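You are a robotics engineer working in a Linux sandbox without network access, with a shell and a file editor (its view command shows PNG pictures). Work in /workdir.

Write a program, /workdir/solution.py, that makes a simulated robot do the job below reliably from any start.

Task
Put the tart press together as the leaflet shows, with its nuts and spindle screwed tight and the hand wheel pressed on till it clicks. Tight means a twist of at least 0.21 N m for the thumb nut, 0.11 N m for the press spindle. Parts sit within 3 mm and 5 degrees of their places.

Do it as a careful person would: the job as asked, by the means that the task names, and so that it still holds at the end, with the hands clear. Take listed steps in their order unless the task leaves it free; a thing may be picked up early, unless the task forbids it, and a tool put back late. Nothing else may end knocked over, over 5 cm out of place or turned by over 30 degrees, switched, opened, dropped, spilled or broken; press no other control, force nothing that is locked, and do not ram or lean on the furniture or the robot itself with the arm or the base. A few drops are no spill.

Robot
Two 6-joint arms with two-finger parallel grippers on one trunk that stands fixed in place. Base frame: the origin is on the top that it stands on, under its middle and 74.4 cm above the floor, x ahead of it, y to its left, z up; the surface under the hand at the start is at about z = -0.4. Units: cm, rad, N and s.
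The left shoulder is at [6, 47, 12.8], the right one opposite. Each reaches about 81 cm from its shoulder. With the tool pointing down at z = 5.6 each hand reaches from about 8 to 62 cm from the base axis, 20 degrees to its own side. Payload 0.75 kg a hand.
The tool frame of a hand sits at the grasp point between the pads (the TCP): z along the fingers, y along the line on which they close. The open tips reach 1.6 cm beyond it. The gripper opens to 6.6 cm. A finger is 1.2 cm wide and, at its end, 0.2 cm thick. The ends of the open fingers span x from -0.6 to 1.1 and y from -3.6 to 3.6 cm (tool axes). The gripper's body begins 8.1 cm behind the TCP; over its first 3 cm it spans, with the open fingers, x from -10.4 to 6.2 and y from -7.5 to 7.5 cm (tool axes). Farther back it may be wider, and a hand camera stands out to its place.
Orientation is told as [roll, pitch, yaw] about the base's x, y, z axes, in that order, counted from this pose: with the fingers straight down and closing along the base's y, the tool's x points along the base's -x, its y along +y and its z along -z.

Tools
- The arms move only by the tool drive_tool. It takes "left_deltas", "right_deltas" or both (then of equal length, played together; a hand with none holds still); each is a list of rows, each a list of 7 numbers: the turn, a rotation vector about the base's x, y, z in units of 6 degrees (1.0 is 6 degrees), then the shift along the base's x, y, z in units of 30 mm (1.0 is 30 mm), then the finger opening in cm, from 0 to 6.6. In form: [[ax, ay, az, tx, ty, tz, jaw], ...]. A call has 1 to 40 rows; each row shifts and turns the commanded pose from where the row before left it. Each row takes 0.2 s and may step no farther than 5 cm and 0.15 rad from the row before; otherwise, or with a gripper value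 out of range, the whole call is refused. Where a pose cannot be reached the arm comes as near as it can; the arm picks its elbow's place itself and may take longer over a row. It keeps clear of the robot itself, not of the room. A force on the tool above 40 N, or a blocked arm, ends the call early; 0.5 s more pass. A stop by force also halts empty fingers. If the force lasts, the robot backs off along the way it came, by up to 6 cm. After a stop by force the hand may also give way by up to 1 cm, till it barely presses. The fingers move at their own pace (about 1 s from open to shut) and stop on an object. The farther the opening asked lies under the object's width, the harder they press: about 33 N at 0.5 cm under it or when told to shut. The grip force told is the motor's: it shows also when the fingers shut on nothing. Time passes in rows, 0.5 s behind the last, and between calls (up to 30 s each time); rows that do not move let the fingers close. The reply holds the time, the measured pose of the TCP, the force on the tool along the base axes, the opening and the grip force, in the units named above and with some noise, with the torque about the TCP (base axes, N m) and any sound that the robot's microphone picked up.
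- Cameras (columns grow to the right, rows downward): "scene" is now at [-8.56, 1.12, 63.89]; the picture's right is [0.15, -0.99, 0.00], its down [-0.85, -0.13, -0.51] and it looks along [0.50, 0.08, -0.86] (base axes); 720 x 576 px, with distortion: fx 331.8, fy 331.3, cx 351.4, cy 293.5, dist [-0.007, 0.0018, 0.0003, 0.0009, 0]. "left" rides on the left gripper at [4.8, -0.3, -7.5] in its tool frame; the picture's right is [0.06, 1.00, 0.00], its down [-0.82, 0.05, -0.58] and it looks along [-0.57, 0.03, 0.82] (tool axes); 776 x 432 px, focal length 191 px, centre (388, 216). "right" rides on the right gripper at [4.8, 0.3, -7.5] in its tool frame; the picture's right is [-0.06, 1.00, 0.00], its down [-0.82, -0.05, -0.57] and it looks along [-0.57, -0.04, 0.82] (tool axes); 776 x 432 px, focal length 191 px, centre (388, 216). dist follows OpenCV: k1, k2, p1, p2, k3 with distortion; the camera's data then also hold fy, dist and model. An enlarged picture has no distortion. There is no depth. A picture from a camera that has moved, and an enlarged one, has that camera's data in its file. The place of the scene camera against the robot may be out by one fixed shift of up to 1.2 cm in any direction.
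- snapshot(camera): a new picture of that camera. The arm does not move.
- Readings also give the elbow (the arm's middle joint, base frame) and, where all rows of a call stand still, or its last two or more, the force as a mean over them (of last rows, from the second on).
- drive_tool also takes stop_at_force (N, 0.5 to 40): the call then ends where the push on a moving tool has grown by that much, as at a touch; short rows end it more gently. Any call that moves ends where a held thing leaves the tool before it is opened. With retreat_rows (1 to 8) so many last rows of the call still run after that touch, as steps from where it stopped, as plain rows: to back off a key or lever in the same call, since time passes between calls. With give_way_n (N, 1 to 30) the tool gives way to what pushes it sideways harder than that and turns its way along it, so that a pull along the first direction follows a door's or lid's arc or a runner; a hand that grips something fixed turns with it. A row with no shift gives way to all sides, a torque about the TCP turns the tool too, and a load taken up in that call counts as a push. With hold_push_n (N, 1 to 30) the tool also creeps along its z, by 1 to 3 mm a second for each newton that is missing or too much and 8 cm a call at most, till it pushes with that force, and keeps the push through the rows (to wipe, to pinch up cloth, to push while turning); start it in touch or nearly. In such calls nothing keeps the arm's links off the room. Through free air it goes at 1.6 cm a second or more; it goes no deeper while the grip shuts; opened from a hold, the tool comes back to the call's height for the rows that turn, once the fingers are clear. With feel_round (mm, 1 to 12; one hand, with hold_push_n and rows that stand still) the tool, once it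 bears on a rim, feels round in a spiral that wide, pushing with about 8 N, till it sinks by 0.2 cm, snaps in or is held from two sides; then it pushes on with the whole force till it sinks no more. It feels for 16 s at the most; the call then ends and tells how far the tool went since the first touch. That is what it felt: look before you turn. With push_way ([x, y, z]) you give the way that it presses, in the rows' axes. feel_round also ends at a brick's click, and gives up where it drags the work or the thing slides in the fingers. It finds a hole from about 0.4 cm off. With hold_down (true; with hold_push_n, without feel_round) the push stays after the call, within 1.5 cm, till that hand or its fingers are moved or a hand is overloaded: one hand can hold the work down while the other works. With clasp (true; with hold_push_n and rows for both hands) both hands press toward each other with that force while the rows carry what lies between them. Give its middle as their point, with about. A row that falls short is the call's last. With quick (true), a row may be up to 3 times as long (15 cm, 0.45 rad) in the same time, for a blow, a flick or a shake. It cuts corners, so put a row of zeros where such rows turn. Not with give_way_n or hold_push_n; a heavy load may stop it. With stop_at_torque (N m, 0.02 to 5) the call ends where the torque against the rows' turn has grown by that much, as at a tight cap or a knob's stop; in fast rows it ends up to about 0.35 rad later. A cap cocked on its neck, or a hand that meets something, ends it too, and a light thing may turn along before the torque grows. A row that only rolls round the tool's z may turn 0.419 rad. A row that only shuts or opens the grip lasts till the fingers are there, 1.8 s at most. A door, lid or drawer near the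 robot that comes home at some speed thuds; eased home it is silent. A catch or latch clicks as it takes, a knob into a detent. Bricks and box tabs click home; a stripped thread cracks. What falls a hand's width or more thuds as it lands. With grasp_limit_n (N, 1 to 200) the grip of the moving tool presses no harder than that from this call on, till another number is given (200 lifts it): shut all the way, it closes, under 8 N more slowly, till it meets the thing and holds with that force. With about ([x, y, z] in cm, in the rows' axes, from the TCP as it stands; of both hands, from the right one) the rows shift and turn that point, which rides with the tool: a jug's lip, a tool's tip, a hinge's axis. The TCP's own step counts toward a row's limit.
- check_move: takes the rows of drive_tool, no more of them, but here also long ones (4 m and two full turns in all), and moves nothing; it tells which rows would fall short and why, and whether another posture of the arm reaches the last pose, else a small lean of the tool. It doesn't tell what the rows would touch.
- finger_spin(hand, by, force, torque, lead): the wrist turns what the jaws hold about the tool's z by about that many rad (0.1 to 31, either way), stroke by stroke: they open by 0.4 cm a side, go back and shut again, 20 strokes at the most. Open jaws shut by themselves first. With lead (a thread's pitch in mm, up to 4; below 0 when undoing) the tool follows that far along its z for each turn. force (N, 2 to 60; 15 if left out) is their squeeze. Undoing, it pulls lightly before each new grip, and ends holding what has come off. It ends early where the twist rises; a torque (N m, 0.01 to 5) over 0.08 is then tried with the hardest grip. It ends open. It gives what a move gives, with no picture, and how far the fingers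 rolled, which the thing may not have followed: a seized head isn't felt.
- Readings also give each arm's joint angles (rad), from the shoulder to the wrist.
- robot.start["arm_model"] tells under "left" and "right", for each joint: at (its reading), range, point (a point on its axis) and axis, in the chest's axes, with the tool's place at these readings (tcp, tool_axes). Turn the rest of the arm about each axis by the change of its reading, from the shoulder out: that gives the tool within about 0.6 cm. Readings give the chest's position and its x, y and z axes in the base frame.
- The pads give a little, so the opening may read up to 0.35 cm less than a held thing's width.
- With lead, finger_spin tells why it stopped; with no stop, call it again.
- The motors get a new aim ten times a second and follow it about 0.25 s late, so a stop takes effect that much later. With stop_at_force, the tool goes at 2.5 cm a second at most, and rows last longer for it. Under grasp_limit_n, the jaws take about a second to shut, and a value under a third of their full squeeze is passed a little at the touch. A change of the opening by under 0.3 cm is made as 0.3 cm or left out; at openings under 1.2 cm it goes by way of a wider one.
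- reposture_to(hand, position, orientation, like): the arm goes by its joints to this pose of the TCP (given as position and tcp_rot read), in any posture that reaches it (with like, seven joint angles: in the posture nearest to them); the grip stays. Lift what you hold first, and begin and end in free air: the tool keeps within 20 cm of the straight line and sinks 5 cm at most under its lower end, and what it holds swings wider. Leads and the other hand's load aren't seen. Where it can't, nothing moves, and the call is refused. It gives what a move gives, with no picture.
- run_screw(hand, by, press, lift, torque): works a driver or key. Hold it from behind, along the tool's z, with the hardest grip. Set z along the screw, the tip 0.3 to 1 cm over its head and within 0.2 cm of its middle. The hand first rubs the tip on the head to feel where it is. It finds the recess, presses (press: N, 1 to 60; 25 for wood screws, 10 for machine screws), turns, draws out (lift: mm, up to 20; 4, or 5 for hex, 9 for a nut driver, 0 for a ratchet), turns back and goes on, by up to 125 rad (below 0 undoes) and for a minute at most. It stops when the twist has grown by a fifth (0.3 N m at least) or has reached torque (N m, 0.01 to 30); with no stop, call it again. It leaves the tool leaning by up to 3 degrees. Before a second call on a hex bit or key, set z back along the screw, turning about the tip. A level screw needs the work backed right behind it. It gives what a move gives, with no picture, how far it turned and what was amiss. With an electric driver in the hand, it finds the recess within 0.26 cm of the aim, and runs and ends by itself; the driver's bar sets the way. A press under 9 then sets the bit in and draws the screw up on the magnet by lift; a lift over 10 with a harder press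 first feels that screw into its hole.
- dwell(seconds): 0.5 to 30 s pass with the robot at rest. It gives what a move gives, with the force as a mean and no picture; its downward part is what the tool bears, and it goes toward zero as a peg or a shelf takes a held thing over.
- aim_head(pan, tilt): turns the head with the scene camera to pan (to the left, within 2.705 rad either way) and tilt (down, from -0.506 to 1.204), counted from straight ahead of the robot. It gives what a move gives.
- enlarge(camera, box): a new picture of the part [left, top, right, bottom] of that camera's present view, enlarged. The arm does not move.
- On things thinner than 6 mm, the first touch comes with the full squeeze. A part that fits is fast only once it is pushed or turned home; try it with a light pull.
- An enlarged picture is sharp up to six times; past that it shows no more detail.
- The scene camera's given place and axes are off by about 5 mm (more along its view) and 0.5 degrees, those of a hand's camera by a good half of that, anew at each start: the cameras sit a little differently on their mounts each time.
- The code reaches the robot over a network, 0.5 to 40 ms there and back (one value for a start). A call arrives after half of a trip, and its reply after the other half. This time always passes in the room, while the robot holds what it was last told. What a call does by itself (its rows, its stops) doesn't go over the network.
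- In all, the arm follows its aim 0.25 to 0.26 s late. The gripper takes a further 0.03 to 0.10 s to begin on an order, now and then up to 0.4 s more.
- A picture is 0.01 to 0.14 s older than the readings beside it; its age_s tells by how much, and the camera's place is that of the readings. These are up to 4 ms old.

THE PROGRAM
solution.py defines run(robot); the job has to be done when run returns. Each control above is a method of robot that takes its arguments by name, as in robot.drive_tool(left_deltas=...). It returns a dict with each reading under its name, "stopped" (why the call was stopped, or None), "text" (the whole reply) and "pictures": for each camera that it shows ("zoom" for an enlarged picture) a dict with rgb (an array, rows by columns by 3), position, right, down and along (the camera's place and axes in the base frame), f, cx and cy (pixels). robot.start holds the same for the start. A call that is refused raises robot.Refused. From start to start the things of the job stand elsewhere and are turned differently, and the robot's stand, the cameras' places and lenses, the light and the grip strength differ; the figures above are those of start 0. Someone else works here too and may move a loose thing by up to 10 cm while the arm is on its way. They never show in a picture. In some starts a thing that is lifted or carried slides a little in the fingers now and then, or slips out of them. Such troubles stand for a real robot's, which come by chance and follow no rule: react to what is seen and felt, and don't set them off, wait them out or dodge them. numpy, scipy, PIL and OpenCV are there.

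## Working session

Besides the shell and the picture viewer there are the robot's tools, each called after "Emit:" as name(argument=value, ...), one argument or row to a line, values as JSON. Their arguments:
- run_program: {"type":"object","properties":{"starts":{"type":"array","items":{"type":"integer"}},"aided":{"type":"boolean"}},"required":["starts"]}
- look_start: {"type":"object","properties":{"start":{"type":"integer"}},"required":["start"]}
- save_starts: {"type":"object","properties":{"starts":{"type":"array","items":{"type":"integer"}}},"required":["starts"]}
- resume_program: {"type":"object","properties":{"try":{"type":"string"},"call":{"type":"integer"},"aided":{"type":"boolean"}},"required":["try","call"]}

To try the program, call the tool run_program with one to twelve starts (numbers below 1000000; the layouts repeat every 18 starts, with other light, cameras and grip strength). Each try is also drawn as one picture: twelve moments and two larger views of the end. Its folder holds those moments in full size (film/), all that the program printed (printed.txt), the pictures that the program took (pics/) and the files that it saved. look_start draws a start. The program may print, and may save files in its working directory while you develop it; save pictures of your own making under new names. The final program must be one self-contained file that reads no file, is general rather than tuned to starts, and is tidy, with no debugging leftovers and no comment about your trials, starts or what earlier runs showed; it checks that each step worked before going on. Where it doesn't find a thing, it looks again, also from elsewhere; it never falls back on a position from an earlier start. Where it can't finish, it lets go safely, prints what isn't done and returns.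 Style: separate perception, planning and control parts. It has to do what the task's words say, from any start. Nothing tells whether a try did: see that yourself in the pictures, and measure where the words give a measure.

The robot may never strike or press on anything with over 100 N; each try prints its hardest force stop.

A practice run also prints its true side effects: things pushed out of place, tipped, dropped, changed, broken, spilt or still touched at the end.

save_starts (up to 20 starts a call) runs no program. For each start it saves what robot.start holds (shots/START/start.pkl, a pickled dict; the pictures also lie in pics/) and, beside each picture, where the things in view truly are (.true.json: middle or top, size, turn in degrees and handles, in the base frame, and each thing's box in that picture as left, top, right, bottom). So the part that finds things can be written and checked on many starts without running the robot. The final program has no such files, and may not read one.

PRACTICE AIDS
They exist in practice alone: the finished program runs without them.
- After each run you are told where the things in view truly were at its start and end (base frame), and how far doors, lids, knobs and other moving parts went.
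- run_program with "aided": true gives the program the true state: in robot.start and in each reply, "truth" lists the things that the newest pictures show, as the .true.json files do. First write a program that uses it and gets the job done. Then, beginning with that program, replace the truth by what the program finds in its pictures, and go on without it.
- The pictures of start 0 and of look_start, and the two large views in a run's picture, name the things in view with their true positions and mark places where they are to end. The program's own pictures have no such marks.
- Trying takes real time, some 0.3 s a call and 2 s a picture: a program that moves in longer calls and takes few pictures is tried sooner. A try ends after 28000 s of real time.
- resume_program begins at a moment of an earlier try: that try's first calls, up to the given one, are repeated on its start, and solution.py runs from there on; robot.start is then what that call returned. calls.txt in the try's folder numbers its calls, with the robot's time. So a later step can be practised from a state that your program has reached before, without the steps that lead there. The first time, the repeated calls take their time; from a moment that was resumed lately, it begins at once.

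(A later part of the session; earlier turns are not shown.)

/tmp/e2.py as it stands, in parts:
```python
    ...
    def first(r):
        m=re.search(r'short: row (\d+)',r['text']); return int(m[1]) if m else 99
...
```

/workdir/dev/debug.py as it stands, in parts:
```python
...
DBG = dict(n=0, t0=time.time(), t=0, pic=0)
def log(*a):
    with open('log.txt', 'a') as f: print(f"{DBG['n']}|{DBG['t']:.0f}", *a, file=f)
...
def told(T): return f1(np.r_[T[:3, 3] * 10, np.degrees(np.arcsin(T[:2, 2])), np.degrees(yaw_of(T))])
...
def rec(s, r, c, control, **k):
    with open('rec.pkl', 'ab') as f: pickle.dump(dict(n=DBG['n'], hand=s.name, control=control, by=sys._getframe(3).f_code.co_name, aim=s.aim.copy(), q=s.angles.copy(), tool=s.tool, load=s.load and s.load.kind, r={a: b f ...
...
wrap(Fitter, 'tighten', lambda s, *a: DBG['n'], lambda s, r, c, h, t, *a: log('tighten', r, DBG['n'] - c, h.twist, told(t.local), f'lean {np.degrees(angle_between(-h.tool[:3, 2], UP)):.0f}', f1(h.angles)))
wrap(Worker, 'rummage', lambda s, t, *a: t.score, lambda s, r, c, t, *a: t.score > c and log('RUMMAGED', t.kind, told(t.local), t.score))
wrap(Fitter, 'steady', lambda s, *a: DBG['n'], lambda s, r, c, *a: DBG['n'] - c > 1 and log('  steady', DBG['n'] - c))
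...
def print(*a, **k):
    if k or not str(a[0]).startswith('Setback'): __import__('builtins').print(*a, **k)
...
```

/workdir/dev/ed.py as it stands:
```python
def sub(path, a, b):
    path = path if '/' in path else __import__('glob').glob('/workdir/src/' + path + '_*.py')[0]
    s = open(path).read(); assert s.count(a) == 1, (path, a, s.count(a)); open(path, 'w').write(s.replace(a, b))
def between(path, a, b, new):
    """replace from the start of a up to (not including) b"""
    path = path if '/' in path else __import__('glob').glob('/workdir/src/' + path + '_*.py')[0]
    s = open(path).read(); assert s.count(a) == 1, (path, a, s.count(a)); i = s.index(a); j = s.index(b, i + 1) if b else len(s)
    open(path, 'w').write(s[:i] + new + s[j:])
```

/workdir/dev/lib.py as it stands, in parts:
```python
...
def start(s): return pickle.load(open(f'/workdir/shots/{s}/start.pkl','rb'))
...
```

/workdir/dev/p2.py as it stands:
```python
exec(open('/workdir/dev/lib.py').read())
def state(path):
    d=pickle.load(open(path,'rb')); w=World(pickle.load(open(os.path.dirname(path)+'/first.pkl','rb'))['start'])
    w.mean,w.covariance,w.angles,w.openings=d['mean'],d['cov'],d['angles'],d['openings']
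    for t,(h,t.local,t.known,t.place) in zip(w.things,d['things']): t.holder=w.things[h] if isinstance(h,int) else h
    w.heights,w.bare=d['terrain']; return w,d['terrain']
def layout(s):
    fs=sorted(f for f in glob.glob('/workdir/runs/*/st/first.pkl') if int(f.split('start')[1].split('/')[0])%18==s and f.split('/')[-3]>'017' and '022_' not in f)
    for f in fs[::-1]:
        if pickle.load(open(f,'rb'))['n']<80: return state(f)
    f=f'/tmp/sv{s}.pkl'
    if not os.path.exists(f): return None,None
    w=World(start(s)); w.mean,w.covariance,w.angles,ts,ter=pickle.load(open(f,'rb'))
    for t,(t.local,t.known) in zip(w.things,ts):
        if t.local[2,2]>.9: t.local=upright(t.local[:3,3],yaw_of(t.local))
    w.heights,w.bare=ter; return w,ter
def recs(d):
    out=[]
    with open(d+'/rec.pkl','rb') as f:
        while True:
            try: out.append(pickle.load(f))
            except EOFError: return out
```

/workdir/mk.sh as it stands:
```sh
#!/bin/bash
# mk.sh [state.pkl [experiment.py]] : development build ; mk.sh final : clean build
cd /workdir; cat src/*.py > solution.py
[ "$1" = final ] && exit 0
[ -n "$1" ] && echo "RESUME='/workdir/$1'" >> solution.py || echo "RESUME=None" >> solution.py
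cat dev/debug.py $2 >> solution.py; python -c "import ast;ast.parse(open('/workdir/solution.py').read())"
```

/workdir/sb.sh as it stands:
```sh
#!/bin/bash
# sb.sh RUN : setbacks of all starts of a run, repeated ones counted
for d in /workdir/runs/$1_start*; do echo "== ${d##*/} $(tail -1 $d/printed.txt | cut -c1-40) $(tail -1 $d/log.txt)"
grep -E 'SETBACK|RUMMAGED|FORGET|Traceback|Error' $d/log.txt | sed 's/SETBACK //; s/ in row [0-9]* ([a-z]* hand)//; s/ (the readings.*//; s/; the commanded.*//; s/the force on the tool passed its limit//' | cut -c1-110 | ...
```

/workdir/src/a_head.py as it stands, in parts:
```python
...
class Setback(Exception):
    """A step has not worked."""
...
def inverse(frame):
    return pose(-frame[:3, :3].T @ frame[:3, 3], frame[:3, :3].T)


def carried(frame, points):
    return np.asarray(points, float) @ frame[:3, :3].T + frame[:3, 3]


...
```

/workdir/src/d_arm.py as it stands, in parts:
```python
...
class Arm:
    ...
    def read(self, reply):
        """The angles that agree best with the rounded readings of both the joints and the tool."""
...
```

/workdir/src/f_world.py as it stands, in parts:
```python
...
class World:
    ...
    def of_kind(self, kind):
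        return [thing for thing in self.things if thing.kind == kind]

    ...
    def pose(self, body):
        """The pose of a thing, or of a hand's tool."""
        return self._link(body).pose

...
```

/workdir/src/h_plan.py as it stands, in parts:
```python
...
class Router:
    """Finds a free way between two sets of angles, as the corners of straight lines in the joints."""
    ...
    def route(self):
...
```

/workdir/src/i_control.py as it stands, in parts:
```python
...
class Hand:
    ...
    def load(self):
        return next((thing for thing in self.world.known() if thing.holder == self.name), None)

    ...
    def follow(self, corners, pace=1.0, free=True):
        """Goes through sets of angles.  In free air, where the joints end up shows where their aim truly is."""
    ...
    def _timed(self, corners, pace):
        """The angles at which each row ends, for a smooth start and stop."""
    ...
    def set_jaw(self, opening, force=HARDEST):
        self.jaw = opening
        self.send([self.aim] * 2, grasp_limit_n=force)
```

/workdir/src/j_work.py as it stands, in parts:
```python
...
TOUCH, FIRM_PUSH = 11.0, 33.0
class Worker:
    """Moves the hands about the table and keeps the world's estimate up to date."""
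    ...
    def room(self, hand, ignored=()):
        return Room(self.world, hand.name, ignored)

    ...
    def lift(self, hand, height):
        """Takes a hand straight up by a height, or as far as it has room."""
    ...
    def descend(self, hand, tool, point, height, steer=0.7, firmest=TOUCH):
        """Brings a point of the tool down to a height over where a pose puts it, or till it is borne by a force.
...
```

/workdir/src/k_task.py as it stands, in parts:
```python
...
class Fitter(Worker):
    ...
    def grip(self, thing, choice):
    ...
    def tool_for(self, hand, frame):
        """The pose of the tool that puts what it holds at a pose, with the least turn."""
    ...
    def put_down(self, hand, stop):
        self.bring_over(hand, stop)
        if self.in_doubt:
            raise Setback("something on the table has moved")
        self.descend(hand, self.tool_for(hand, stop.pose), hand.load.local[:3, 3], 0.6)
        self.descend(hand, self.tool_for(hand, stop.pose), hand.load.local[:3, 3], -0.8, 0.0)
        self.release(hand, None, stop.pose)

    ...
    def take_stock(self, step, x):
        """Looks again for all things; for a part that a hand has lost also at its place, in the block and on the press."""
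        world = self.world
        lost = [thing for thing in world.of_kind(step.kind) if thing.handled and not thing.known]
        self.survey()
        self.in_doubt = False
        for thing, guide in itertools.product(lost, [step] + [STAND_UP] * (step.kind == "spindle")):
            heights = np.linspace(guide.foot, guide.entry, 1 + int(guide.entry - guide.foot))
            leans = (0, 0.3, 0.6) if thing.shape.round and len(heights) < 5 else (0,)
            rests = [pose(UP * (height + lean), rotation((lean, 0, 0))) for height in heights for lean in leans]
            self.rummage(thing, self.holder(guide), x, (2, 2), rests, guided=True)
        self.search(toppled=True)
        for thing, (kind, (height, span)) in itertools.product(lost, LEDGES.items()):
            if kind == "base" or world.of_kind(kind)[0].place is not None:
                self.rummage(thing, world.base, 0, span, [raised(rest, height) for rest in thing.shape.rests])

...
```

```bash
cd /workdir && cat > dev/sl.py <<'E'
# where real slips happened
exec(open('/workdir/dev/p2.py').read())
n=0;tk=0
for d in sorted(glob.glob('/workdir/runs/0[234]*')):
    if not os.path.exists(d+'/rec.pkl'): continue
    R=recs(d); tk+=open(d+'/log.txt').read().count(' took ')
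    try: w=state(d+'/st/first.pkl')[0]; B=inverse(w.pose(w.base))
    except Exception: continue
    for i,r in enumerate(R):
        if r.get('load') and 'left the tool' in str(r['r'].get('stopped')):
            j=i
            while j and R[j-1]['load']: j-=1
            if 'left the tool' in str(R[i-1]['r'].get('stopped')): continue
            print(d[-11:],r['n'],r['load'],'call',i-j,'of hold; t',round(r['r']['time_s']-R[j-1]['r']['time_s'],1),r['r']['stopped'][8:18],'of',len(r['k'][r['hand']+'_deltas']),'rel base',carried(B,r['tool'][:3,3]).round(0))
print(tk)
E
python dev/sl.py
```

```text
032_start28 349 tin call 10 of hold; t 16.7 in row 2 ( of 2 rel base [-16.  25.   3.]
032_start28 678 punch call 0 of hold; t 2.9 in row 6 ( of 6 rel base [-21.  -6.   9.]
032_start28 698 punch call 0 of hold; t 2.4 in row 6 ( of 6 rel base [-25.  -9.   7.]
032_start33 274 tin call 1 of hold; t 5.7 in row 10  of 10 rel base [-4. -0. 10.]Traceback (most recent call last):
  File "/workdir/dev/sl.py", line 6, in <module>
    R=recs(d); tk+=open(d+'/log.txt').read().count(' took ')
                   ~~~~^^^^^^^^^^^^^^
FileNotFoundError: [Errno 2] No such file or directory: '/workdir/runs/035_start0/log.txt'
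```

```bash
cd /workdir && sed -i "s#if not os.path.exists(d+'/rec.pkl'): continue#if not (os.path.exists(d+'/rec.pkl') and os.path.exists(d+'/log.txt')): continue#" dev/sl.py && python dev/sl.py; grep -c "left the tool; the commanded pose is now the measured one {" runs/0[1-3]*/log.txt | grep -v ":0" | tr '\n' ' '
```

```text
032_start28 349 tin call 10 of hold; t 16.7 in row 2 ( of 2 rel base [-16.  25.   3.]
032_start28 678 punch call 0 of hold; t 2.9 in row 6 ( of 6 rel base [-21.  -6.   9.]
032_start28 698 punch call 0 of hold; t 2.4 in row 6 ( of 6 rel base [-25.  -9.   7.]
032_start33 274 tin call 1 of hold; t 5.7 in row 10  of 10 rel base [-4. -0. 10.]
037_start39 346 spring call 0 of hold; t 2.6 in row 6 ( of 6 rel base [-15. -15.  11.]
037_start40 326 spring call 1 of hold; t 4.5 in row 4 ( of 19 rel base [-16.  19.  14.]
037_start43 322 tin call 10 of hold; t 16.4 in row 2 ( of 2 rel base [-20.  17.   3.]
037_start48 1115 wheel call 1 of hold; t 5.3 in row 7 ( of 15 rel base [-21.   8.  12.]
037_start53 1008 nut call 0 of hold; t 2.2 in row 6 ( of 6 rel base [-10.   1.  20.]
037_start53 1031 nut call 0 of hold; t 2.1 in row 6 ( of 6 rel base [-10.  -0.  20.]
037_start53 1055 nut call 0 of hold; t 2.1 in row 6 ( of 6 rel base [-10.   0.  20.]
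037_start53 1078 nut call 0 of hold; t 1.7 in row 5 ( of 6 rel base [-10.   1.  21.]
039_start44 364 tin call 11 of hold; t 18.7 in row 2 ( of 2 rel base [-28. -12.   2.]
039_start50 280 tin call 11 of hold; t 22.8 in row 2 ( of 2 rel base [-26.  22.   2.]
039_start53 317 tin call 9 of hold; t 16.4 in row 2 ( of 2 rel base [-13.  17.   3.]
042_start58 247 tin call 8 of hold; t 13.6 in row 2 ( of 2 rel base [-37.  25.   3.]
042_start65 163 die call 0 of hold; t 2.0 in row 6 ( of 6 rel base [-16.  27.   6.]
043_start72 730 punch call 1 of hold; t 5.3 in row 6 ( of 15 rel base [-10.  12.  14.]
043_start72 752 punch call 1 of hold; t 7.3 in row 14  of 25 rel base [-9. 24.  9.]
043_start84 269 tin call 10 of hold; t 16.7 in row 2 ( of 2 rel base [-9. 21.  2.]
043_start84 742 bridge call 1 of hold; t 4.5 in row 7 ( of 23 rel base [37. -5. 14.]
043_start84 1120 spindle call 0 of hold; t 1.9 in row 6 ( of 6 rel base [  2. -12.   6.]
043_start86 273 tin call 1 of hold; t 8.8 in row 23  of 38 rel base [-14.   8.  20.]
043_start88 306 tin call 13 of hold; t 20.0 in row 2 ( of 2 rel base [-12.  21.   2.]
1285
runs/017_start0/log.txt:1 runs/028_start9/log.txt:1 runs/032_start28/log.txt:3 runs/032_start33/log.txt:1 runs/037_start39/log.txt:1 runs/037_start40/log.txt:1 runs/037_start43/log.txt:1 runs/037_start48/log.txt:1 runs/037_start53/log.txt:5 runs/039_start42/log.txt:2 runs/039_start44/log.txt:4 runs/039_start47/log.txt:1 runs/039_start50/log.txt:1 runs/039_start51/log.txt:1 runs/039_start53/log.txt:2 
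```

```bash
cd /workdir && cat > /tmp/e.py <<'E'
exec(open('/workdir/dev/ed.py').read())
sub('k','''        lost = [thing for thing in world.of_kind(step.kind) if thing.handled and not thing.known]
''','''        unfitted = [thing for thing in world.of_kind(step.kind) if thing.place is None]
        lost = [thing for thing in unfitted if not thing.known] * any(thing.handled for thing in unfitted)
''')
sub('k','''        self.descend(hand, self.tool_for(hand, stop.pose), hand.load.local[:3, 3], 0.6)
        self.descend(hand, self.tool_for(hand, stop.pose), hand.load.local[:3, 3], -0.8, 0.0)
''','''        tool, foot = self.tool_for(hand, stop.pose), hand.load.local[:3, 3]
        self.descend(hand, tool, foot, 0.6)
        self.descend(hand, tool, foot, -0.8 if hand.load.grip.force > TOUCH else -0.1, 0.0)
''')
E
python /tmp/e.py && cat > dev/x_drop2.py <<'E'
# practice only: lets go of some parts on the way to their goal, to exercise the recovery
def go(s, hand, angles):
    if 'dice' not in DBG: DBG['dice'] = np.random.default_rng(int(abs(s.robot.start['left_position'][0]) * 1000))
    d = DBG['dice']; s.last_goal = angles
    corners = Router(s.room(hand), hand.angles, angles, max(hand.opening, hand.jaw), hand.load).route()
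    if hand.load and d.random() < 0.1:
        way = hand._timed(np.array([hand.angles, *corners]), 0.75)
        hand.follow(list(way[:max(1, int(len(way) * d.uniform(0.3, 0.95)))]), 0.75)
        log('DROPTEST', hand.load.kind, told(inverse(s.world.pose(s.world.base)) @ s.world.pose(hand.load)))
        hand.set_jaw(min(hand.opening + 0.8, 6.6)); s.lift(hand, 2.5); hand.set_jaw(0.0)
        raise Setback('dropped on purpose')
    hand.follow(corners, 0.75 if hand.load else 1.0)
Worker.go = go
E
./mk.sh "" dev/x_drop2.py
```

```text
(no output)
```

Emit:
run_program(
  starts=[72,73,75,77,84,85,86,88,80,83],
)

```text
start 72: the program ran to its end; ended at 436 s after 316 calls; force stops 0; side effects: none; picture: runs/045_start72/film.png
truly, at the start (base frame, cm): tart press base middle [39.3, 13.4, 7.9], turned -93.0 degrees; centring peg middle [48.9, 22.4, 0.4], turned 146.0 degrees; cup die middle [25.4, -15.6, 0.8], turned 173.0 degrees; fluted tart tin middle [47.6, -21.2, 0.6], turned -179.0 degrees; pillar spring middle [50.8, -14.0, 3.0], turned 16.0 degrees; guide bush middle [20.6, 16.3, 0.6], turned 64.0 degrees; shell punch middle [34.9, -15.5, 2.3], turned -53.0 degrees; centring peg middle [41.4, -6.4, 0.4], turned -138.0 degrees; cup die middle [25.7, 6.0, 0.8], turned 112.0 degrees; fluted tart tin middle [49.2, -1.5, 0.6], turned 118.0 degrees; pillar spring middle [27.5, -22.5, 3.0], turned 85.0 degrees; guide bush middle [17.6, 7.3, 0.6], turned 20.0 degrees; shell punch middle [9.9, -28.0, 2.3], turned 97.0 degrees; punch plate middle [16.9, 26.2, 0.1], turned 160.0 degrees; pressure bar middle [47.8, 37.3, 0.1], turned 132.0 degrees; press bridge middle [38.1, 40.4, 0.7], turned -89.0 degrees
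truly, at the end (base frame, cm): tart press base middle [39.3, 13.4, 7.9], turned -93.0 degrees; cup die middle [39.6, 17.0, 3.6], turned -155.0 degrees; fluted tart tin middle [39.6, 17.0, 4.6], turned -102.0 degrees; pillar spring middle [50.8, -14.0, 3.0], turned 16.0 degrees; guide bush middle [20.6, 16.3, 0.6], turned 64.0 degrees; shell punch middle [34.9, -15.5, 2.3], turned -53.0 degrees; centring peg middle [39.6, 17.0, 2.6], turned -49.0 degrees; cup die middle [39.2, 9.6, 3.6], turned -132.0 degrees; fluted tart tin middle [39.1, 9.6, 4.6], turned 117.0 degrees; pillar spring middle [27.5, -22.5, 3.0], turned 85.0 degrees; guide bush middle [17.6, 7.3, 0.6], turned 20.0 degrees; shell punch middle [9.9, -28.0, 2.3], turned 97.0 degrees; punch plate middle [16.9, 26.2, 0.1], turned 160.0 degrees; pressure bar middle [47.8, 37.3, 0.1], turned 132.0 degrees; press bridge middle [38.1, 40.4, 0.7], turned -89.0 degrees; thumb nut middle [55.1, 48.1, 0.3], turned 86.0 degrees
EXC

start 73: the program ran to its end; ended at 485 s after 345 calls; force stops 0; side effects: none; picture: runs/045_start73/film.png
truly, at the start (base frame, cm): tart press base middle [36.1, 3.9, 7.9], turned -90.0 degrees; centring peg middle [12.5, 20.2, 0.4], turned 163.0 degrees; cup die middle [24.3, 2.7, 0.8], turned 35.0 degrees; fluted tart tin middle [43.1, -24.2, 0.6], turned -92.0 degrees; pillar spring middle [35.4, -40.9, 3.0], turned 13.0 degrees; guide bush middle [25.8, -5.5, 0.6], turned -164.0 degrees; shell punch middle [40.6, -16.3, 2.3], turned 92.0 degrees; centring peg middle [34.1, -11.9, 0.4], turned -98.0 degrees; cup die middle [8.5, -14.7, 0.8], turned -36.0 degrees; fluted tart tin middle [22.5, -30.0, 0.6], turned -3.0 degrees; pillar spring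 middle [15.7, -34.6, 3.0], turned -153.0 degrees; guide bush middle [10.9, -2.8, 0.6], turned -75.0 degrees; shell punch middle [55.0, -29.4, 2.3], turned -62.0 degrees; punch plate middle [21.8, 38.2, 0.1], turned -87.0 degrees; pressure bar middle [41.2, 23.6, 0.1], turned 165.0 degrees; press bridge middle [30.3, 37.4, 0.7], turned -82.0 degrees
truly, at the end (base frame, cm): tart press base middle [36.1, 3.9, 7.9], turned -90.0 degrees; centring peg middle [36.1, 7.7, 2.6], turned -168.0 degrees; cup die middle [36.1, 0.2, 3.6], turned 154.0 degrees; fluted tart tin middle [36.1, 0.1, 4.6], turned 139.0 degrees; pillar spring middle [36.0, -5.8, 5.2], turned 53.0 degrees; guide bush middle [25.8, -5.5, 0.6], turned -164.0 degrees; shell punch middle [40.6, -16.3, 2.3], turned 92.0 degrees; cup die middle [36.1, 7.7, 3.6], turned -161.0 degrees; fluted tart tin middle [36.1, 7.6, 4.6], turned -89.0 degrees; pillar spring middle [19.8, -24.5, 3.0], turned -147.0 degrees; guide bush middle [10.9, -2.8, 0.6], turned -75.0 degrees; shell punch middle [55.0, -29.4, 2.3], turned -62.0 degrees; punch plate middle [21.8, 38.2, 0.1], turned -87.0 degrees; pressure bar middle [41.2, 23.6, 0.1], turned 165.0 degrees; press bridge middle [30.3, 37.4, 0.7], turned -82.0 degrees; thumb nut middle [47.0, 35.2, 0.3], turned -127.0 degrees
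EXC

start 75: the program ran to its end; ended at 219 s after 165 calls; force stops 0; side effects: none; picture: runs/045_start75/film.png
truly, at the start (base frame, cm): tart press base middle [31.3, 6.0, 8.3], turned 77.0 degrees; centring peg middle [49.0, 14.1, 0.9], turned -60.0 degrees; cup die middle [35.9, -22.2, 1.3], turned -64.0 degrees; fluted tart tin middle [9.8, -5.0, 1.0], turned -82.0 degrees; pillar spring middle [42.7, -12.6, 3.5], turned -103.0 degrees; guide bush middle [49.0, -2.0, 1.1], turned 138.0 degrees; shell punch middle [26.6, -19.4, 2.7], turned 26.0 degrees; centring peg middle [17.8, 12.3, 0.9], turned -4.0 degrees; cup die middle [48.1, -32.4, 1.3], turned 86.0 degrees; fluted tart tin middle [12.4, -24.0, 1.0], turned -125.0 degrees; pillar spring middle [24.0, -11.1, 3.5], turned 6.0 degrees; guide bush middle [13.8, 12.6, 1.1], turned 89.0 degrees; shell punch middle [55.8, -20.8, 2.7], turned 144.0 degrees; punch plate middle [24.8, 37.2, 0.6], turned 73.0 degrees; pressure bar middle [56.7, 40.8, 0.6], turned -13.0 degrees; press bridge middle [5.7, 19.4, 1.2], turned -93.0 degrees
truly, at the end (base frame, cm): tart press base middle [31.3, 6.0, 8.3], turned 77.0 degrees; centring peg middle [32.1, 9.5, 3.1], turned 164.0 degrees; cup die middle [44.7, 3.2, 1.3], turned -145.0 degrees; fluted tart tin middle [9.8, -5.0, 1.0], turned -82.0 degrees; pillar spring middle [42.7, -12.6, 3.5], turned -103.0 degrees; guide bush middle [49.0, -2.0, 1.1], turned 138.0 degrees; shell punch middle [26.6, -19.4, 2.7], turned 26.0 degrees; centring peg middle [30.5, 2.3, 3.1], turned 44.0 degrees; cup die middle [48.1, -32.4, 1.3], turned 86.0 degrees; fluted tart tin middle [12.4, -24.0, 1.0], turned -125.0 degrees; pillar spring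 middle [24.0, -11.1, 3.5], turned 6.0 degrees; guide bush middle [13.8, 12.6, 1.1], turned 89.0 degrees; shell punch middle [55.8, -20.8, 2.7], turned 144.0 degrees; punch plate middle [24.8, 37.2, 0.6], turned 73.0 degrees; pressure bar middle [56.7, 40.8, 0.6], turned -13.0 degrees; press bridge middle [5.7, 19.4, 1.2], turned -93.0 degrees
EXC

start 77: the program ran to its end; ended at 1125 s after 861 calls; force stops 0; side effects: none; picture: runs/045_start77/film.png
truly, at the start (base frame, cm): tart press base middle [35.2, 4.9, 8.1], turned -84.0 degrees; centring peg middle [22.9, 10.5, 0.6], turned -125.0 degrees; cup die middle [16.1, 4.2, 1.0], turned 98.0 degrees; fluted tart tin middle [21.4, -22.3, 0.8], turned 76.0 degrees; pillar spring middle [14.3, -23.2, 3.2], turned -143.0 degrees; guide bush middle [48.7, 8.1, 0.8], turned 39.0 degrees; shell punch middle [16.2, -10.1, 2.5], turned 145.0 degrees; centring peg middle [8.5, 8.9, 0.6], turned 71.0 degrees; cup die middle [30.4, -29.7, 1.0], turned 119.0 degrees; fluted tart tin middle [55.1, -25.6, 0.8], turned 4.0 degrees; pillar spring middle [31.9, -17.3, 3.2], turned 72.0 degrees; guide bush middle [41.2, -17.1, 0.8], turned -179.0 degrees; shell punch middle [47.0, -1.4, 2.5], turned -3.0 degrees; punch plate middle [21.3, 32.1, 0.3], turned -119.0 degrees; pressure bar middle [52.1, 39.1, 0.3], turned -134.0 degrees; press bridge middle [33.3, 42.6, 0.9], turned -91.0 degrees
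truly, at the end (base frame, cm): tart press base middle [35.2, 4.9, 8.1], turned -84.0 degrees; cup die middle [35.6, 1.1, 3.8], turned -127.0 degrees; fluted tart tin middle [35.7, 1.2, 4.8], turned 84.0 degrees; pillar spring middle [34.3, 14.5, 5.4], turned -110.0 degrees; guide bush middle [34.2, 14.5, 10.1], turned 33.0 degrees; shell punch middle [34.9, 8.5, 9.4], turned 158.0 degrees; cup die middle [34.9, 8.6, 3.8], turned 48.0 degrees; fluted tart tin middle [34.8, 8.5, 4.8], turned 48.0 degrees; pillar spring middle [36.2, -4.8, 5.4], turned 71.0 degrees; guide bush middle [36.3, -4.8, 10.1], turned -168.0 degrees; shell punch middle [35.7, 1.2, 9.4], turned -4.0 degrees; punch plate middle [35.3, 4.9, 9.5], turned -84.0 degrees; pressure bar middle [35.3, 4.9, 11.7], turned 96.0 degrees; press bridge middle [35.2, 4.9, 14.9], turned -84.0 degrees; thumb nut middle [52.3, 26.3, 0.8], turned -100.0 degrees; thumb nut middle [36.2, -4.8, 16.1], turned -168.0 degrees
EXC

start 84: the program ran to its end; ended at 175 s after 114 calls; force stops 0; side effects: none; picture: runs/045_start84/film.png
truly, at the start (base frame, cm): tart press base middle [36.7, 9.1, 7.9], turned -88.0 degrees; centring peg middle [45.5, 33.4, 0.5], turned 96.0 degrees; cup die middle [24.2, -8.4, 0.9], turned -85.0 degrees; fluted tart tin middle [33.7, -10.5, 0.6], turned 105.0 degrees; pillar spring middle [26.2, -21.9, 3.1], turned 77.0 degrees; guide bush middle [23.1, 4.4, 0.7], turned 119.0 degrees; shell punch middle [47.8, -26.5, 2.3], turned 87.0 degrees; centring peg middle [46.1, 1.4, 0.5], turned 87.0 degrees; cup die middle [9.4, -17.3, 0.9], turned 73.0 degrees; fluted tart tin middle [45.6, -18.0, 0.6], turned -133.0 degrees; pillar spring middle [37.6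, -31.6, 3.1], turned 41.0 degrees; guide bush middle [8.2, 2.1, 0.7], turned 24.0 degrees; shell punch middle [19.0, -38.1, 2.3], turned -174.0 degrees; punch plate middle [17.3, 28.7, 0.2], turned -11.0 degrees; pressure bar middle [35.0, 29.1, 0.2], turned -86.0 degrees; press bridge middle [26.6, 55.4, 0.8], turned -11.0 degrees
truly, at the end (base frame, cm): tart press base middle [36.7, 9.1, 7.9], turned -88.0 degrees; centring peg middle [48.0, 6.6, 0.5], turned -169.0 degrees; cup die middle [24.2, -8.4, 0.9], turned -85.0 degrees; fluted tart tin middle [33.7, -10.5, 0.6], turned 105.0 degrees; pillar spring middle [26.2, -21.9, 3.1], turned 77.0 degrees; guide bush middle [23.1, 4.4, 0.7], turned 119.0 degrees; shell punch middle [47.8, -26.5, 2.3], turned 87.0 degrees; centring peg middle [36.9, 5.3, 2.7], turned 75.0 degrees; cup die middle [9.4, -17.3, 0.9], turned 73.0 degrees; fluted tart tin middle [45.6, -18.0, 0.6], turned -133.0 degrees; pillar spring middle [37.6, -31.6, 3.1], turned 41.0 degrees; guide bush middle [8.2, 2.1, 0.7], turned 24.0 degrees; shell punch middle [19.0, -38.1, 2.3], turned -174.0 degrees; punch plate middle [17.3, 28.7, 0.2], turned -11.0 degrees; pressure bar middle [35.0, 29.1, 0.2], turned -86.0 degrees; press bridge middle [26.6, 55.4, 0.8], turned -11.0 degrees
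EXC

start 85: the program ran to its end; ended at 360 s after 283 calls; force stops 0; side effects: none; picture: runs/045_start85/film.png
truly, at the start (base frame, cm): tart press base middle [39.1, 21.2, 7.5], turned -94.0 degrees; centring peg middle [48.0, 15.1, 0.0], turned -74.0 degrees; cup die middle [7.9, -10.3, 0.4], turned 159.0 degrees; fluted tart tin middle [33.1, 1.9, 0.2], turned -88.0 degrees; pillar spring middle [24.9, -16.4, 2.6], turned -90.0 degrees; guide bush middle [37.3, -8.3, 0.2], turned 158.0 degrees; shell punch middle [51.1, 25.4, 1.9], turned -167.0 degrees; centring peg middle [28.1, 11.7, 0.0], turned -112.0 degrees; cup die middle [17.3, 11.3, 0.4], turned -1.0 degrees; fluted tart tin middle [23.6, 18.8, 0.2], turned 72.0 degrees; pillar spring middle [29.5, -6.9, 2.6], turned -23.0 degrees; guide bush middle [29.5, 30.0, 0.2], turned -147.0 degrees; shell punch middle [46.7, -5.0, 1.9], turned -15.0 degrees; punch plate middle [21.2, 62.0, -0.3], turned -12.0 degrees; pressure bar middle [61.1, 54.7, -0.3], turned -95.0 degrees; press bridge middle [39.2, 51.5, 0.3], turned -94.0 degrees
truly, at the end (base frame, cm): tart press base middle [39.1, 21.2, 7.5], turned -94.0 degrees; cup die middle [39.4, 24.8, 3.2], turned -76.0 degrees; fluted tart tin middle [39.3, 24.8, 4.2], turned -85.0 degrees; pillar spring middle [24.9, -16.4, 2.6], turned -90.0 degrees; guide bush middle [37.3, -8.3, 0.2], turned 158.0 degrees; shell punch middle [51.1, 25.4, 1.9], turned -167.0 degrees; centring peg middle [39.4, 24.9, 2.2], turned -114.0 degrees; cup die middle [38.9, 17.4, 3.2], turned 113.0 degrees; fluted tart tin middle [38.9, 17.5, 4.2], turned 67.0 degrees; pillar spring middle [38.5, 11.6, 4.8], turned -2.0 degrees; guide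 bush middle [29.5, 30.0, 0.2], turned -147.0 degrees; shell punch middle [46.7, -5.0, 1.9], turned -15.0 degrees; punch plate middle [21.2, 62.0, -0.3], turned -12.0 degrees; pressure bar middle [61.1, 54.7, -0.3], turned -95.0 degrees; press bridge middle [39.2, 51.5, 0.3], turned -94.0 degrees; thumb nut middle [51.2, 33.1, -0.1], turned 36.0 degrees
EXC

start 86: the program ran to its end; ended at 886 s after 676 calls; force stops 0; side effects: none; picture: runs/045_start86/film.png
truly, at the start (base frame, cm): tart press base middle [33.1, 13.0, 7.5], turned -92.0 degrees; centring peg middle [16.3, 27.9, 0.0], turned 170.0 degrees; cup die middle [23.9, -13.8, 0.4], turned -146.0 degrees; fluted tart tin middle [60.3, -17.0, 0.2], turned -55.0 degrees; pillar spring middle [26.1, -6.1, 2.6], turned 71.0 degrees; guide bush middle [19.4, 13.3, 0.2], turned 103.0 degrees; shell punch middle [11.2, -2.1, 1.9], turned -80.0 degrees; centring peg middle [23.1, 17.7, 0.0], turned -83.0 degrees; cup die middle [23.1, -30.4, 0.4], turned -76.0 degrees; fluted tart tin middle [40.4, -7.6, 0.2], turned -13.0 degrees; pillar spring middle [17.8, -3.8, 2.6], turned 152.0 degrees; guide bush middle [31.8, -14.6, 0.2], turned -121.0 degrees; shell punch middle [44.9, 3.5, 1.9], turned 175.0 degrees; punch plate middle [21.2, 51.3, -0.3], turned 94.0 degrees; pressure bar middle [38.9, 33.2, -0.3], turned 96.0 degrees; press bridge middle [31.7, 43.6, 0.3], turned -90.0 degrees
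truly, at the end (base frame, cm): tart press base middle [33.1, 13.0, 7.5], turned -92.0 degrees; cup die middle [32.9, 9.2, 3.2], turned -180.0 degrees; fluted tart tin middle [33.2, 16.6, 4.2], turned 133.0 degrees; pillar spring middle [32.8, 3.3, 4.8], turned 94.0 degrees; guide bush middle [32.7, 3.2, 9.5], turned -6.0 degrees; shell punch middle [8.0, -2.9, 1.5], turned -76.0 degrees; cup die middle [33.3, 16.6, 3.2], turned -32.0 degrees; fluted tart tin middle [32.9, 9.3, 4.2], turned -12.0 degrees; pillar spring middle [33.4, 22.7, 4.8], turned -176.0 degrees; guide bush middle [33.5, 22.6, 9.5], turned -116.0 degrees; shell punch middle [32.9, 9.2, 8.8], turned 170.0 degrees; punch plate middle [33.1, 12.9, 8.9], turned 87.0 degrees; pressure bar middle [38.9, 33.2, -0.3], turned 96.0 degrees; press bridge middle [31.7, 43.6, 0.3], turned -90.0 degrees; thumb nut middle [46.6, 37.3, -0.1], turned -89.0 degrees; thumb nut middle [60.5, 41.4, -0.1], turned 165.0 degrees
EXC

start 88: the program ran to its end; ended at 157 s after 113 calls; force stops 0; side effects: none; picture: runs/045_start88/film.png
truly, at the start (base frame, cm): tart press base middle [35.8, 11.4, 7.5], turned -88.0 degrees; centring peg middle [46.1, 14.5, 0.0], turned 61.0 degrees; cup die middle [65.1, -16.1, 0.4], turned -144.0 degrees; fluted tart tin middle [58.1, -27.0, 0.2], turned 102.0 degrees; pillar spring middle [17.9, 6.9, 2.6], turned 48.0 degrees; guide bush middle [26.5, 1.5, 0.2], turned 65.0 degrees; shell punch middle [35.9, -8.7, 1.9], turned 54.0 degrees; centring peg middle [47.0, 22.0, 0.0], turned -139.0 degrees; cup die middle [16.0, -34.7, 0.4], turned 177.0 degrees; fluted tart tin middle [43.9, -6.4, 0.2], turned 3.0 degrees; pillar spring middle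 [24.3, -15.5, 2.6], turned 119.0 degrees; guide bush middle [24.7, -21.5, 0.2], turned 110.0 degrees; shell punch middle [16.7, -24.3, 1.9], turned 176.0 degrees; punch plate middle [11.5, 15.1, -0.3], turned 173.0 degrees; pressure bar middle [10.7, 29.4, -0.3], turned -89.0 degrees; press bridge middle [25.8, 44.8, 0.3], turned 75.0 degrees
truly, at the end (base frame, cm): tart press base middle [35.8, 11.4, 7.5], turned -88.0 degrees; centring peg middle [35.9, 7.6, 2.2], turned 162.0 degrees; cup die middle [65.1, -16.1, 0.4], turned -144.0 degrees; fluted tart tin middle [58.1, -27.0, 0.2], turned 102.0 degrees; pillar spring middle [17.9, 6.9, 2.6], turned 48.0 degrees; guide bush middle [26.5, 1.5, 0.2], turned 65.0 degrees; shell punch middle [35.9, -8.7, 1.9], turned 54.0 degrees; centring peg middle [35.7, 15.1, 2.2], turned -124.0 degrees; cup die middle [16.0, -34.7, 0.4], turned 177.0 degrees; fluted tart tin middle [43.9, -6.4, 0.2], turned 3.0 degrees; pillar spring middle [24.3, -15.5, 2.6], turned 119.0 degrees; guide bush middle [24.7, -21.5, 0.2], turned 110.0 degrees; shell punch middle [16.7, -24.3, 1.9], turned 176.0 degrees; punch plate middle [11.5, 15.1, -0.3], turned 173.0 degrees; pressure bar middle [10.7, 29.4, -0.3], turned -89.0 degrees; press bridge middle [25.8, 44.8, 0.3], turned 75.0 degrees
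EXC

start 80: the program ran to its end; ended at 276 s after 206 calls; force stops 0; side effects: none; picture: runs/045_start80/film.png
truly, at the start (base frame, cm): tart press base middle [39.3, 8.0, 7.6], turned -172.0 degrees; centring peg middle [38.9, 19.6, 0.2], turned 41.0 degrees; cup die middle [30.9, -23.2, 0.6], turned -34.0 degrees; fluted tart tin middle [34.4, -7.2, 0.3], turned -103.0 degrees; pillar spring middle [18.8, -13.9, 2.8], turned 120.0 degrees; guide bush middle [45.7, 23.2, 0.4], turned 152.0 degrees; shell punch middle [40.8, -21.9, 2.0], turned -177.0 degrees; centring peg middle [23.4, -12.4, 0.2], turned -75.0 degrees; cup die middle [44.3, -6.3, 0.6], turned -96.0 degrees; fluted tart tin middle [28.8, -37.6, 0.3], turned -57.0 degrees; pillar spring middle [10.0, -16.2, 2.8], turned -114.0 degrees; guide bush middle [18.7, -1.7, 0.4], turned 11.0 degrees; shell punch middle [19.1, -34.4, 2.0], turned -111.0 degrees; punch plate middle [24.6, 34.1, -0.1], turned -86.0 degrees; pressure bar middle [10.7, 15.6, -0.1], turned -52.0 degrees; press bridge middle [34.4, 39.7, 0.5], turned -96.0 degrees
truly, at the end (base frame, cm): 
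EXC

start 83: the program ran to its end; ended at 141 s after 78 calls; force stops 0; side effects: none; picture: runs/045_start83/film.png
truly, at the start (base frame, cm): tart press base middle [38.6, 2.4, 7.8], turned -95.0 degrees; centring peg middle [45.6, 34.3, 0.4], turned -10.0 degrees; cup die middle [14.5, -24.3, 0.8], turned -73.0 degrees; fluted tart tin middle [24.2, -29.7, 0.5], turned 126.0 degrees; pillar spring middle [38.2, -39.9, 3.0], turned 135.0 degrees; guide bush middle [35.0, -14.3, 0.6], turned -4.0 degrees; shell punch middle [47.1, -18.3, 2.2], turned 56.0 degrees; centring peg middle [26.1, -9.7, 0.4], turned -166.0 degrees; cup die middle [9.9, -11.5, 0.8], turned 51.0 degrees; fluted tart tin middle [24.0, 3.2, 0.5], turned 160.0 degrees; pillar spring middle [30.9, -21.4, 3.0], turned 65.0 degrees; guide bush middle [25.5, 10.7, 0.6], turned 67.0 degrees; shell punch middle [35.3, -30.1, 2.2], turned -87.0 degrees; punch plate middle [12.4, 24.4, 0.1], turned -139.0 degrees; pressure bar middle [50.8, 17.3, 0.1], turned 108.0 degrees; press bridge middle [37.5, 31.1, 0.7], turned -95.0 degrees
truly, at the end (base frame, cm): tart press base middle [38.6, 2.4, 7.8], turned -95.0 degrees; centring peg middle [45.6, 34.3, 0.4], turned -10.0 degrees; cup die middle [14.5, -24.3, 0.8], turned -73.0 degrees; fluted tart tin middle [24.2, -29.7, 0.5], turned 126.0 degrees; pillar spring middle [38.2, -39.9, 3.0], turned 135.0 degrees; guide bush middle [35.0, -14.3, 0.6], turned -4.0 degrees; shell punch middle [47.1, -18.3, 2.2], turned 56.0 degrees; centring peg middle [38.4, -1.2, 2.8], turned 169.0 degrees; cup die middle [9.9, -11.5, 0.8], turned 51.0 degrees; fluted tart tin middle [24.0, 3.2, 0.5], turned 160.0 degrees; pillar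 spring middle [30.9, -21.4, 3.0], turned 65.0 degrees; guide bush middle [25.5, 10.7, 0.6], turned 67.0 degrees; shell punch middle [35.3, -30.1, 2.2], turned -87.0 degrees; punch plate middle [12.4, 24.4, 0.1], turned -139.0 degrees; pressure bar middle [50.8, 17.3, 0.1], turned 108.0 degrees; press bridge middle [37.5, 31.1, 0.7], turned -95.0 degrees
EXC
```

```bash
cd /workdir && ./mk.sh && sed -i "s/SETBACK|RUMMAGED|FORGET|Traceback|Error/SETBACK [^d]|RUMMAGED|DROPTEST|Traceback|Error/" sb.sh && ./sb.sh 045
```

```text
== 045_start72 EXC 316|436 END real 529 cpu 60 MB 344
  303|422 DROPTEST tin [35.8 -1.5 99.2 0.0 0.2 -14.1] 
  TypeError: TypeError: <lambda>() got an unexpected keyword argument 'guided' 
== 045_start73 EXC 345|485 END real 570 cpu 55 MB 363
  332|472 DROPTEST spring [-282.7 163.5 69.4 -0.3 -0.0 -83.1] 
  TypeError: TypeError: <lambda>() got an unexpected keyword argument 'guided' 
== 045_start75 EXC 165|219 END real 281 cpu 30 MB 348
  153|206 DROPTEST die [4.2 -8.4 196.7 -24.7 -3.0 -79.2] 
  TypeError: TypeError: <lambda>() got an unexpected keyword argument 'guided' 
== 045_start77 EXC 861|1125 END real 1678 cpu 103 MB 362
  849|1113 DROPTEST nut [170.1 -51.2 197.1 0.7 -0.9 -95.8] 
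  TypeError: TypeError: <lambda>() got an unexpected keyword argument 'guided' 
== 045_start80 EXC 206|276 END real 366 cpu 42 MB 344
  193|261 DROPTEST die [-214.7 -30.4 51.5 0.3 0.5 20.8] 
  TypeError: TypeError: <lambda>() got an unexpected keyword argument 'guided' 
== 045_start83 EXC 78|140 END real 194 cpu 25 MB 372
  69|120 the peg isn't where it was put 
  TypeError: TypeError: <lambda>() got an unexpected keyword argument 'guided' 
== 045_start84 EXC 114|174 END real 230 cpu 30 MB 346
  100|160 DROPTEST peg [78.3 -32.0 114.8 -0.2 -0.1 -115.0] 
  TypeError: TypeError: <lambda>() got an unexpected keyword argument 'guided' 
== 045_start85 EXC 283|360 END real 454 cpu 41 MB 343
  271|348 DROPTEST spring [-97.5 -0.4 192.2 0.0 0.0 -63.1] 
  TypeError: TypeError: <lambda>() got an unexpected keyword argument 'guided' 
== 045_start86 EXC 676|886 END real 1196 cpu 98 MB 368
  415|550 the plate can't be made out in the fingers 
  666|876 the left arm was stopped: the held thing left the tool 
  TypeError: TypeError: <lambda>() got an unexpected keyword argument 'guided' 
== 045_start88 EXC 113|157 END real 222 cpu 27 MB 346
  100|144 DROPTEST peg [35.6 -0.5 77.9 -0.0 0.2 -82.1] 
  TypeError: TypeError: <lambda>() got an unexpected keyword argument 'guided' 
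```

```bash
cd /workdir && sed -i "s/wrap(Worker, 'rummage', lambda s, t, \*a: t.score, lambda s, r, c, t, \*a:/wrap(Worker, 'rummage', lambda s, t, *a, **k: t.score, lambda s, r, c, t, *a, **k:/" dev/debug.py && grep -c "t, \*a, \*\*k" dev/debug.py; awk -F'|' '$1>=48 && $1<=70' runs/045_start83/log.txt | cut -c1-160; awk -F'|' '$1>=408 && $1<=418' runs/045_start86/log.txt | cut -c1-160; python - <<'E'
import cv2,numpy as np
a=[cv2.imread(f'/workdir/runs/045_start{s}/ov/{n:04d}.jpg') for s,n in((83,68),(83,69),(86,414),(86,415))]
cv2.imwrite('/tmp/m.png',np.vstack([np.hstack([cv2.resize(x,(776,432)) for x in a[:2]]),np.hstack([cv2.resize(x,(776,432)) for x in a[2:]])]))
E
```

```text
1
48|101   look tool [0.1 -0.2 -0.2 0.0 -0.0 0.0] base 0.87 [-0.0 -0.1 0.0] peg 0.88 [-0.0 0.0 -0.0 0.3 -0.0 -0.0]
52|105   desc 4 to 0.60 got 0.57 [0.1 0.4 0.3 0.1 0.0] [4.2 5.9 3.7]
57|110   desc 5 to -0.60 got -0.01 [-0.5 -0.4 -0.2 0.4 -0.1] [8.0 9.9 14.7]
64|116   desc 7 to -0.60 got -0.03 [-0.5 -0.7 -0.6 0.6 -0.0] [-5.8 -5.7 28.1]
68|120   look tool [0.0 -0.1 -0.1 0.0 -0.0 0.0] base 0.88 [0.0 -0.0 0.0] peg 0.67 [0.3 -0.5 1.3 1.6 -1.9 0.0]
69|120   look tool [0.0 -0.0 -0.0 0.0 -0.0 0.0] base 0.88 [-0.0 -0.0 -0.0] peg 0.59 [0.7 2.5 2.5 27.8 -9.5 0.0]
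69|120 FORGET peg [391.4 -13.3 22.0 -0.0 -0.0 -11.5]
69|120 SETBACK the peg isn't where it was put
70|122 STEP recovered
408|540   desc 6 to 0.00 got -0.05 [0.1 -0.3 0.1 0.2 -0.2] [-0.1 2.6 6.1]
410|542   took 5.58 26.2
412|544   look tool [0.5 -0.1 -0.7 0.1 0.0 -0.0] base 0.82 [-0.1 -0.1 0.0] plate 0.86 [0.2 0.1 0.4 -0.2 -0.1 0.4]
414|550   look tool [0.5 0.1 -0.4 -0.0 -0.0 -0.0] base 0.76 [0.1 0.1 -0.0] plate 0.43 [-0.9 -0.1 -0.1 -0.1 2.5 -0.4]
415|550   look tool [0.1 -0.1 0.1 -0.0 -0.0 -0.0] base 0.77 [0.0 0.1 -0.0] plate 0.33 [-0.0 0.0 0.0 0.0 0.0 -0.0]
415|550 SETBACK the plate can't be made out in the fingers
417|554 STEP recovered
```

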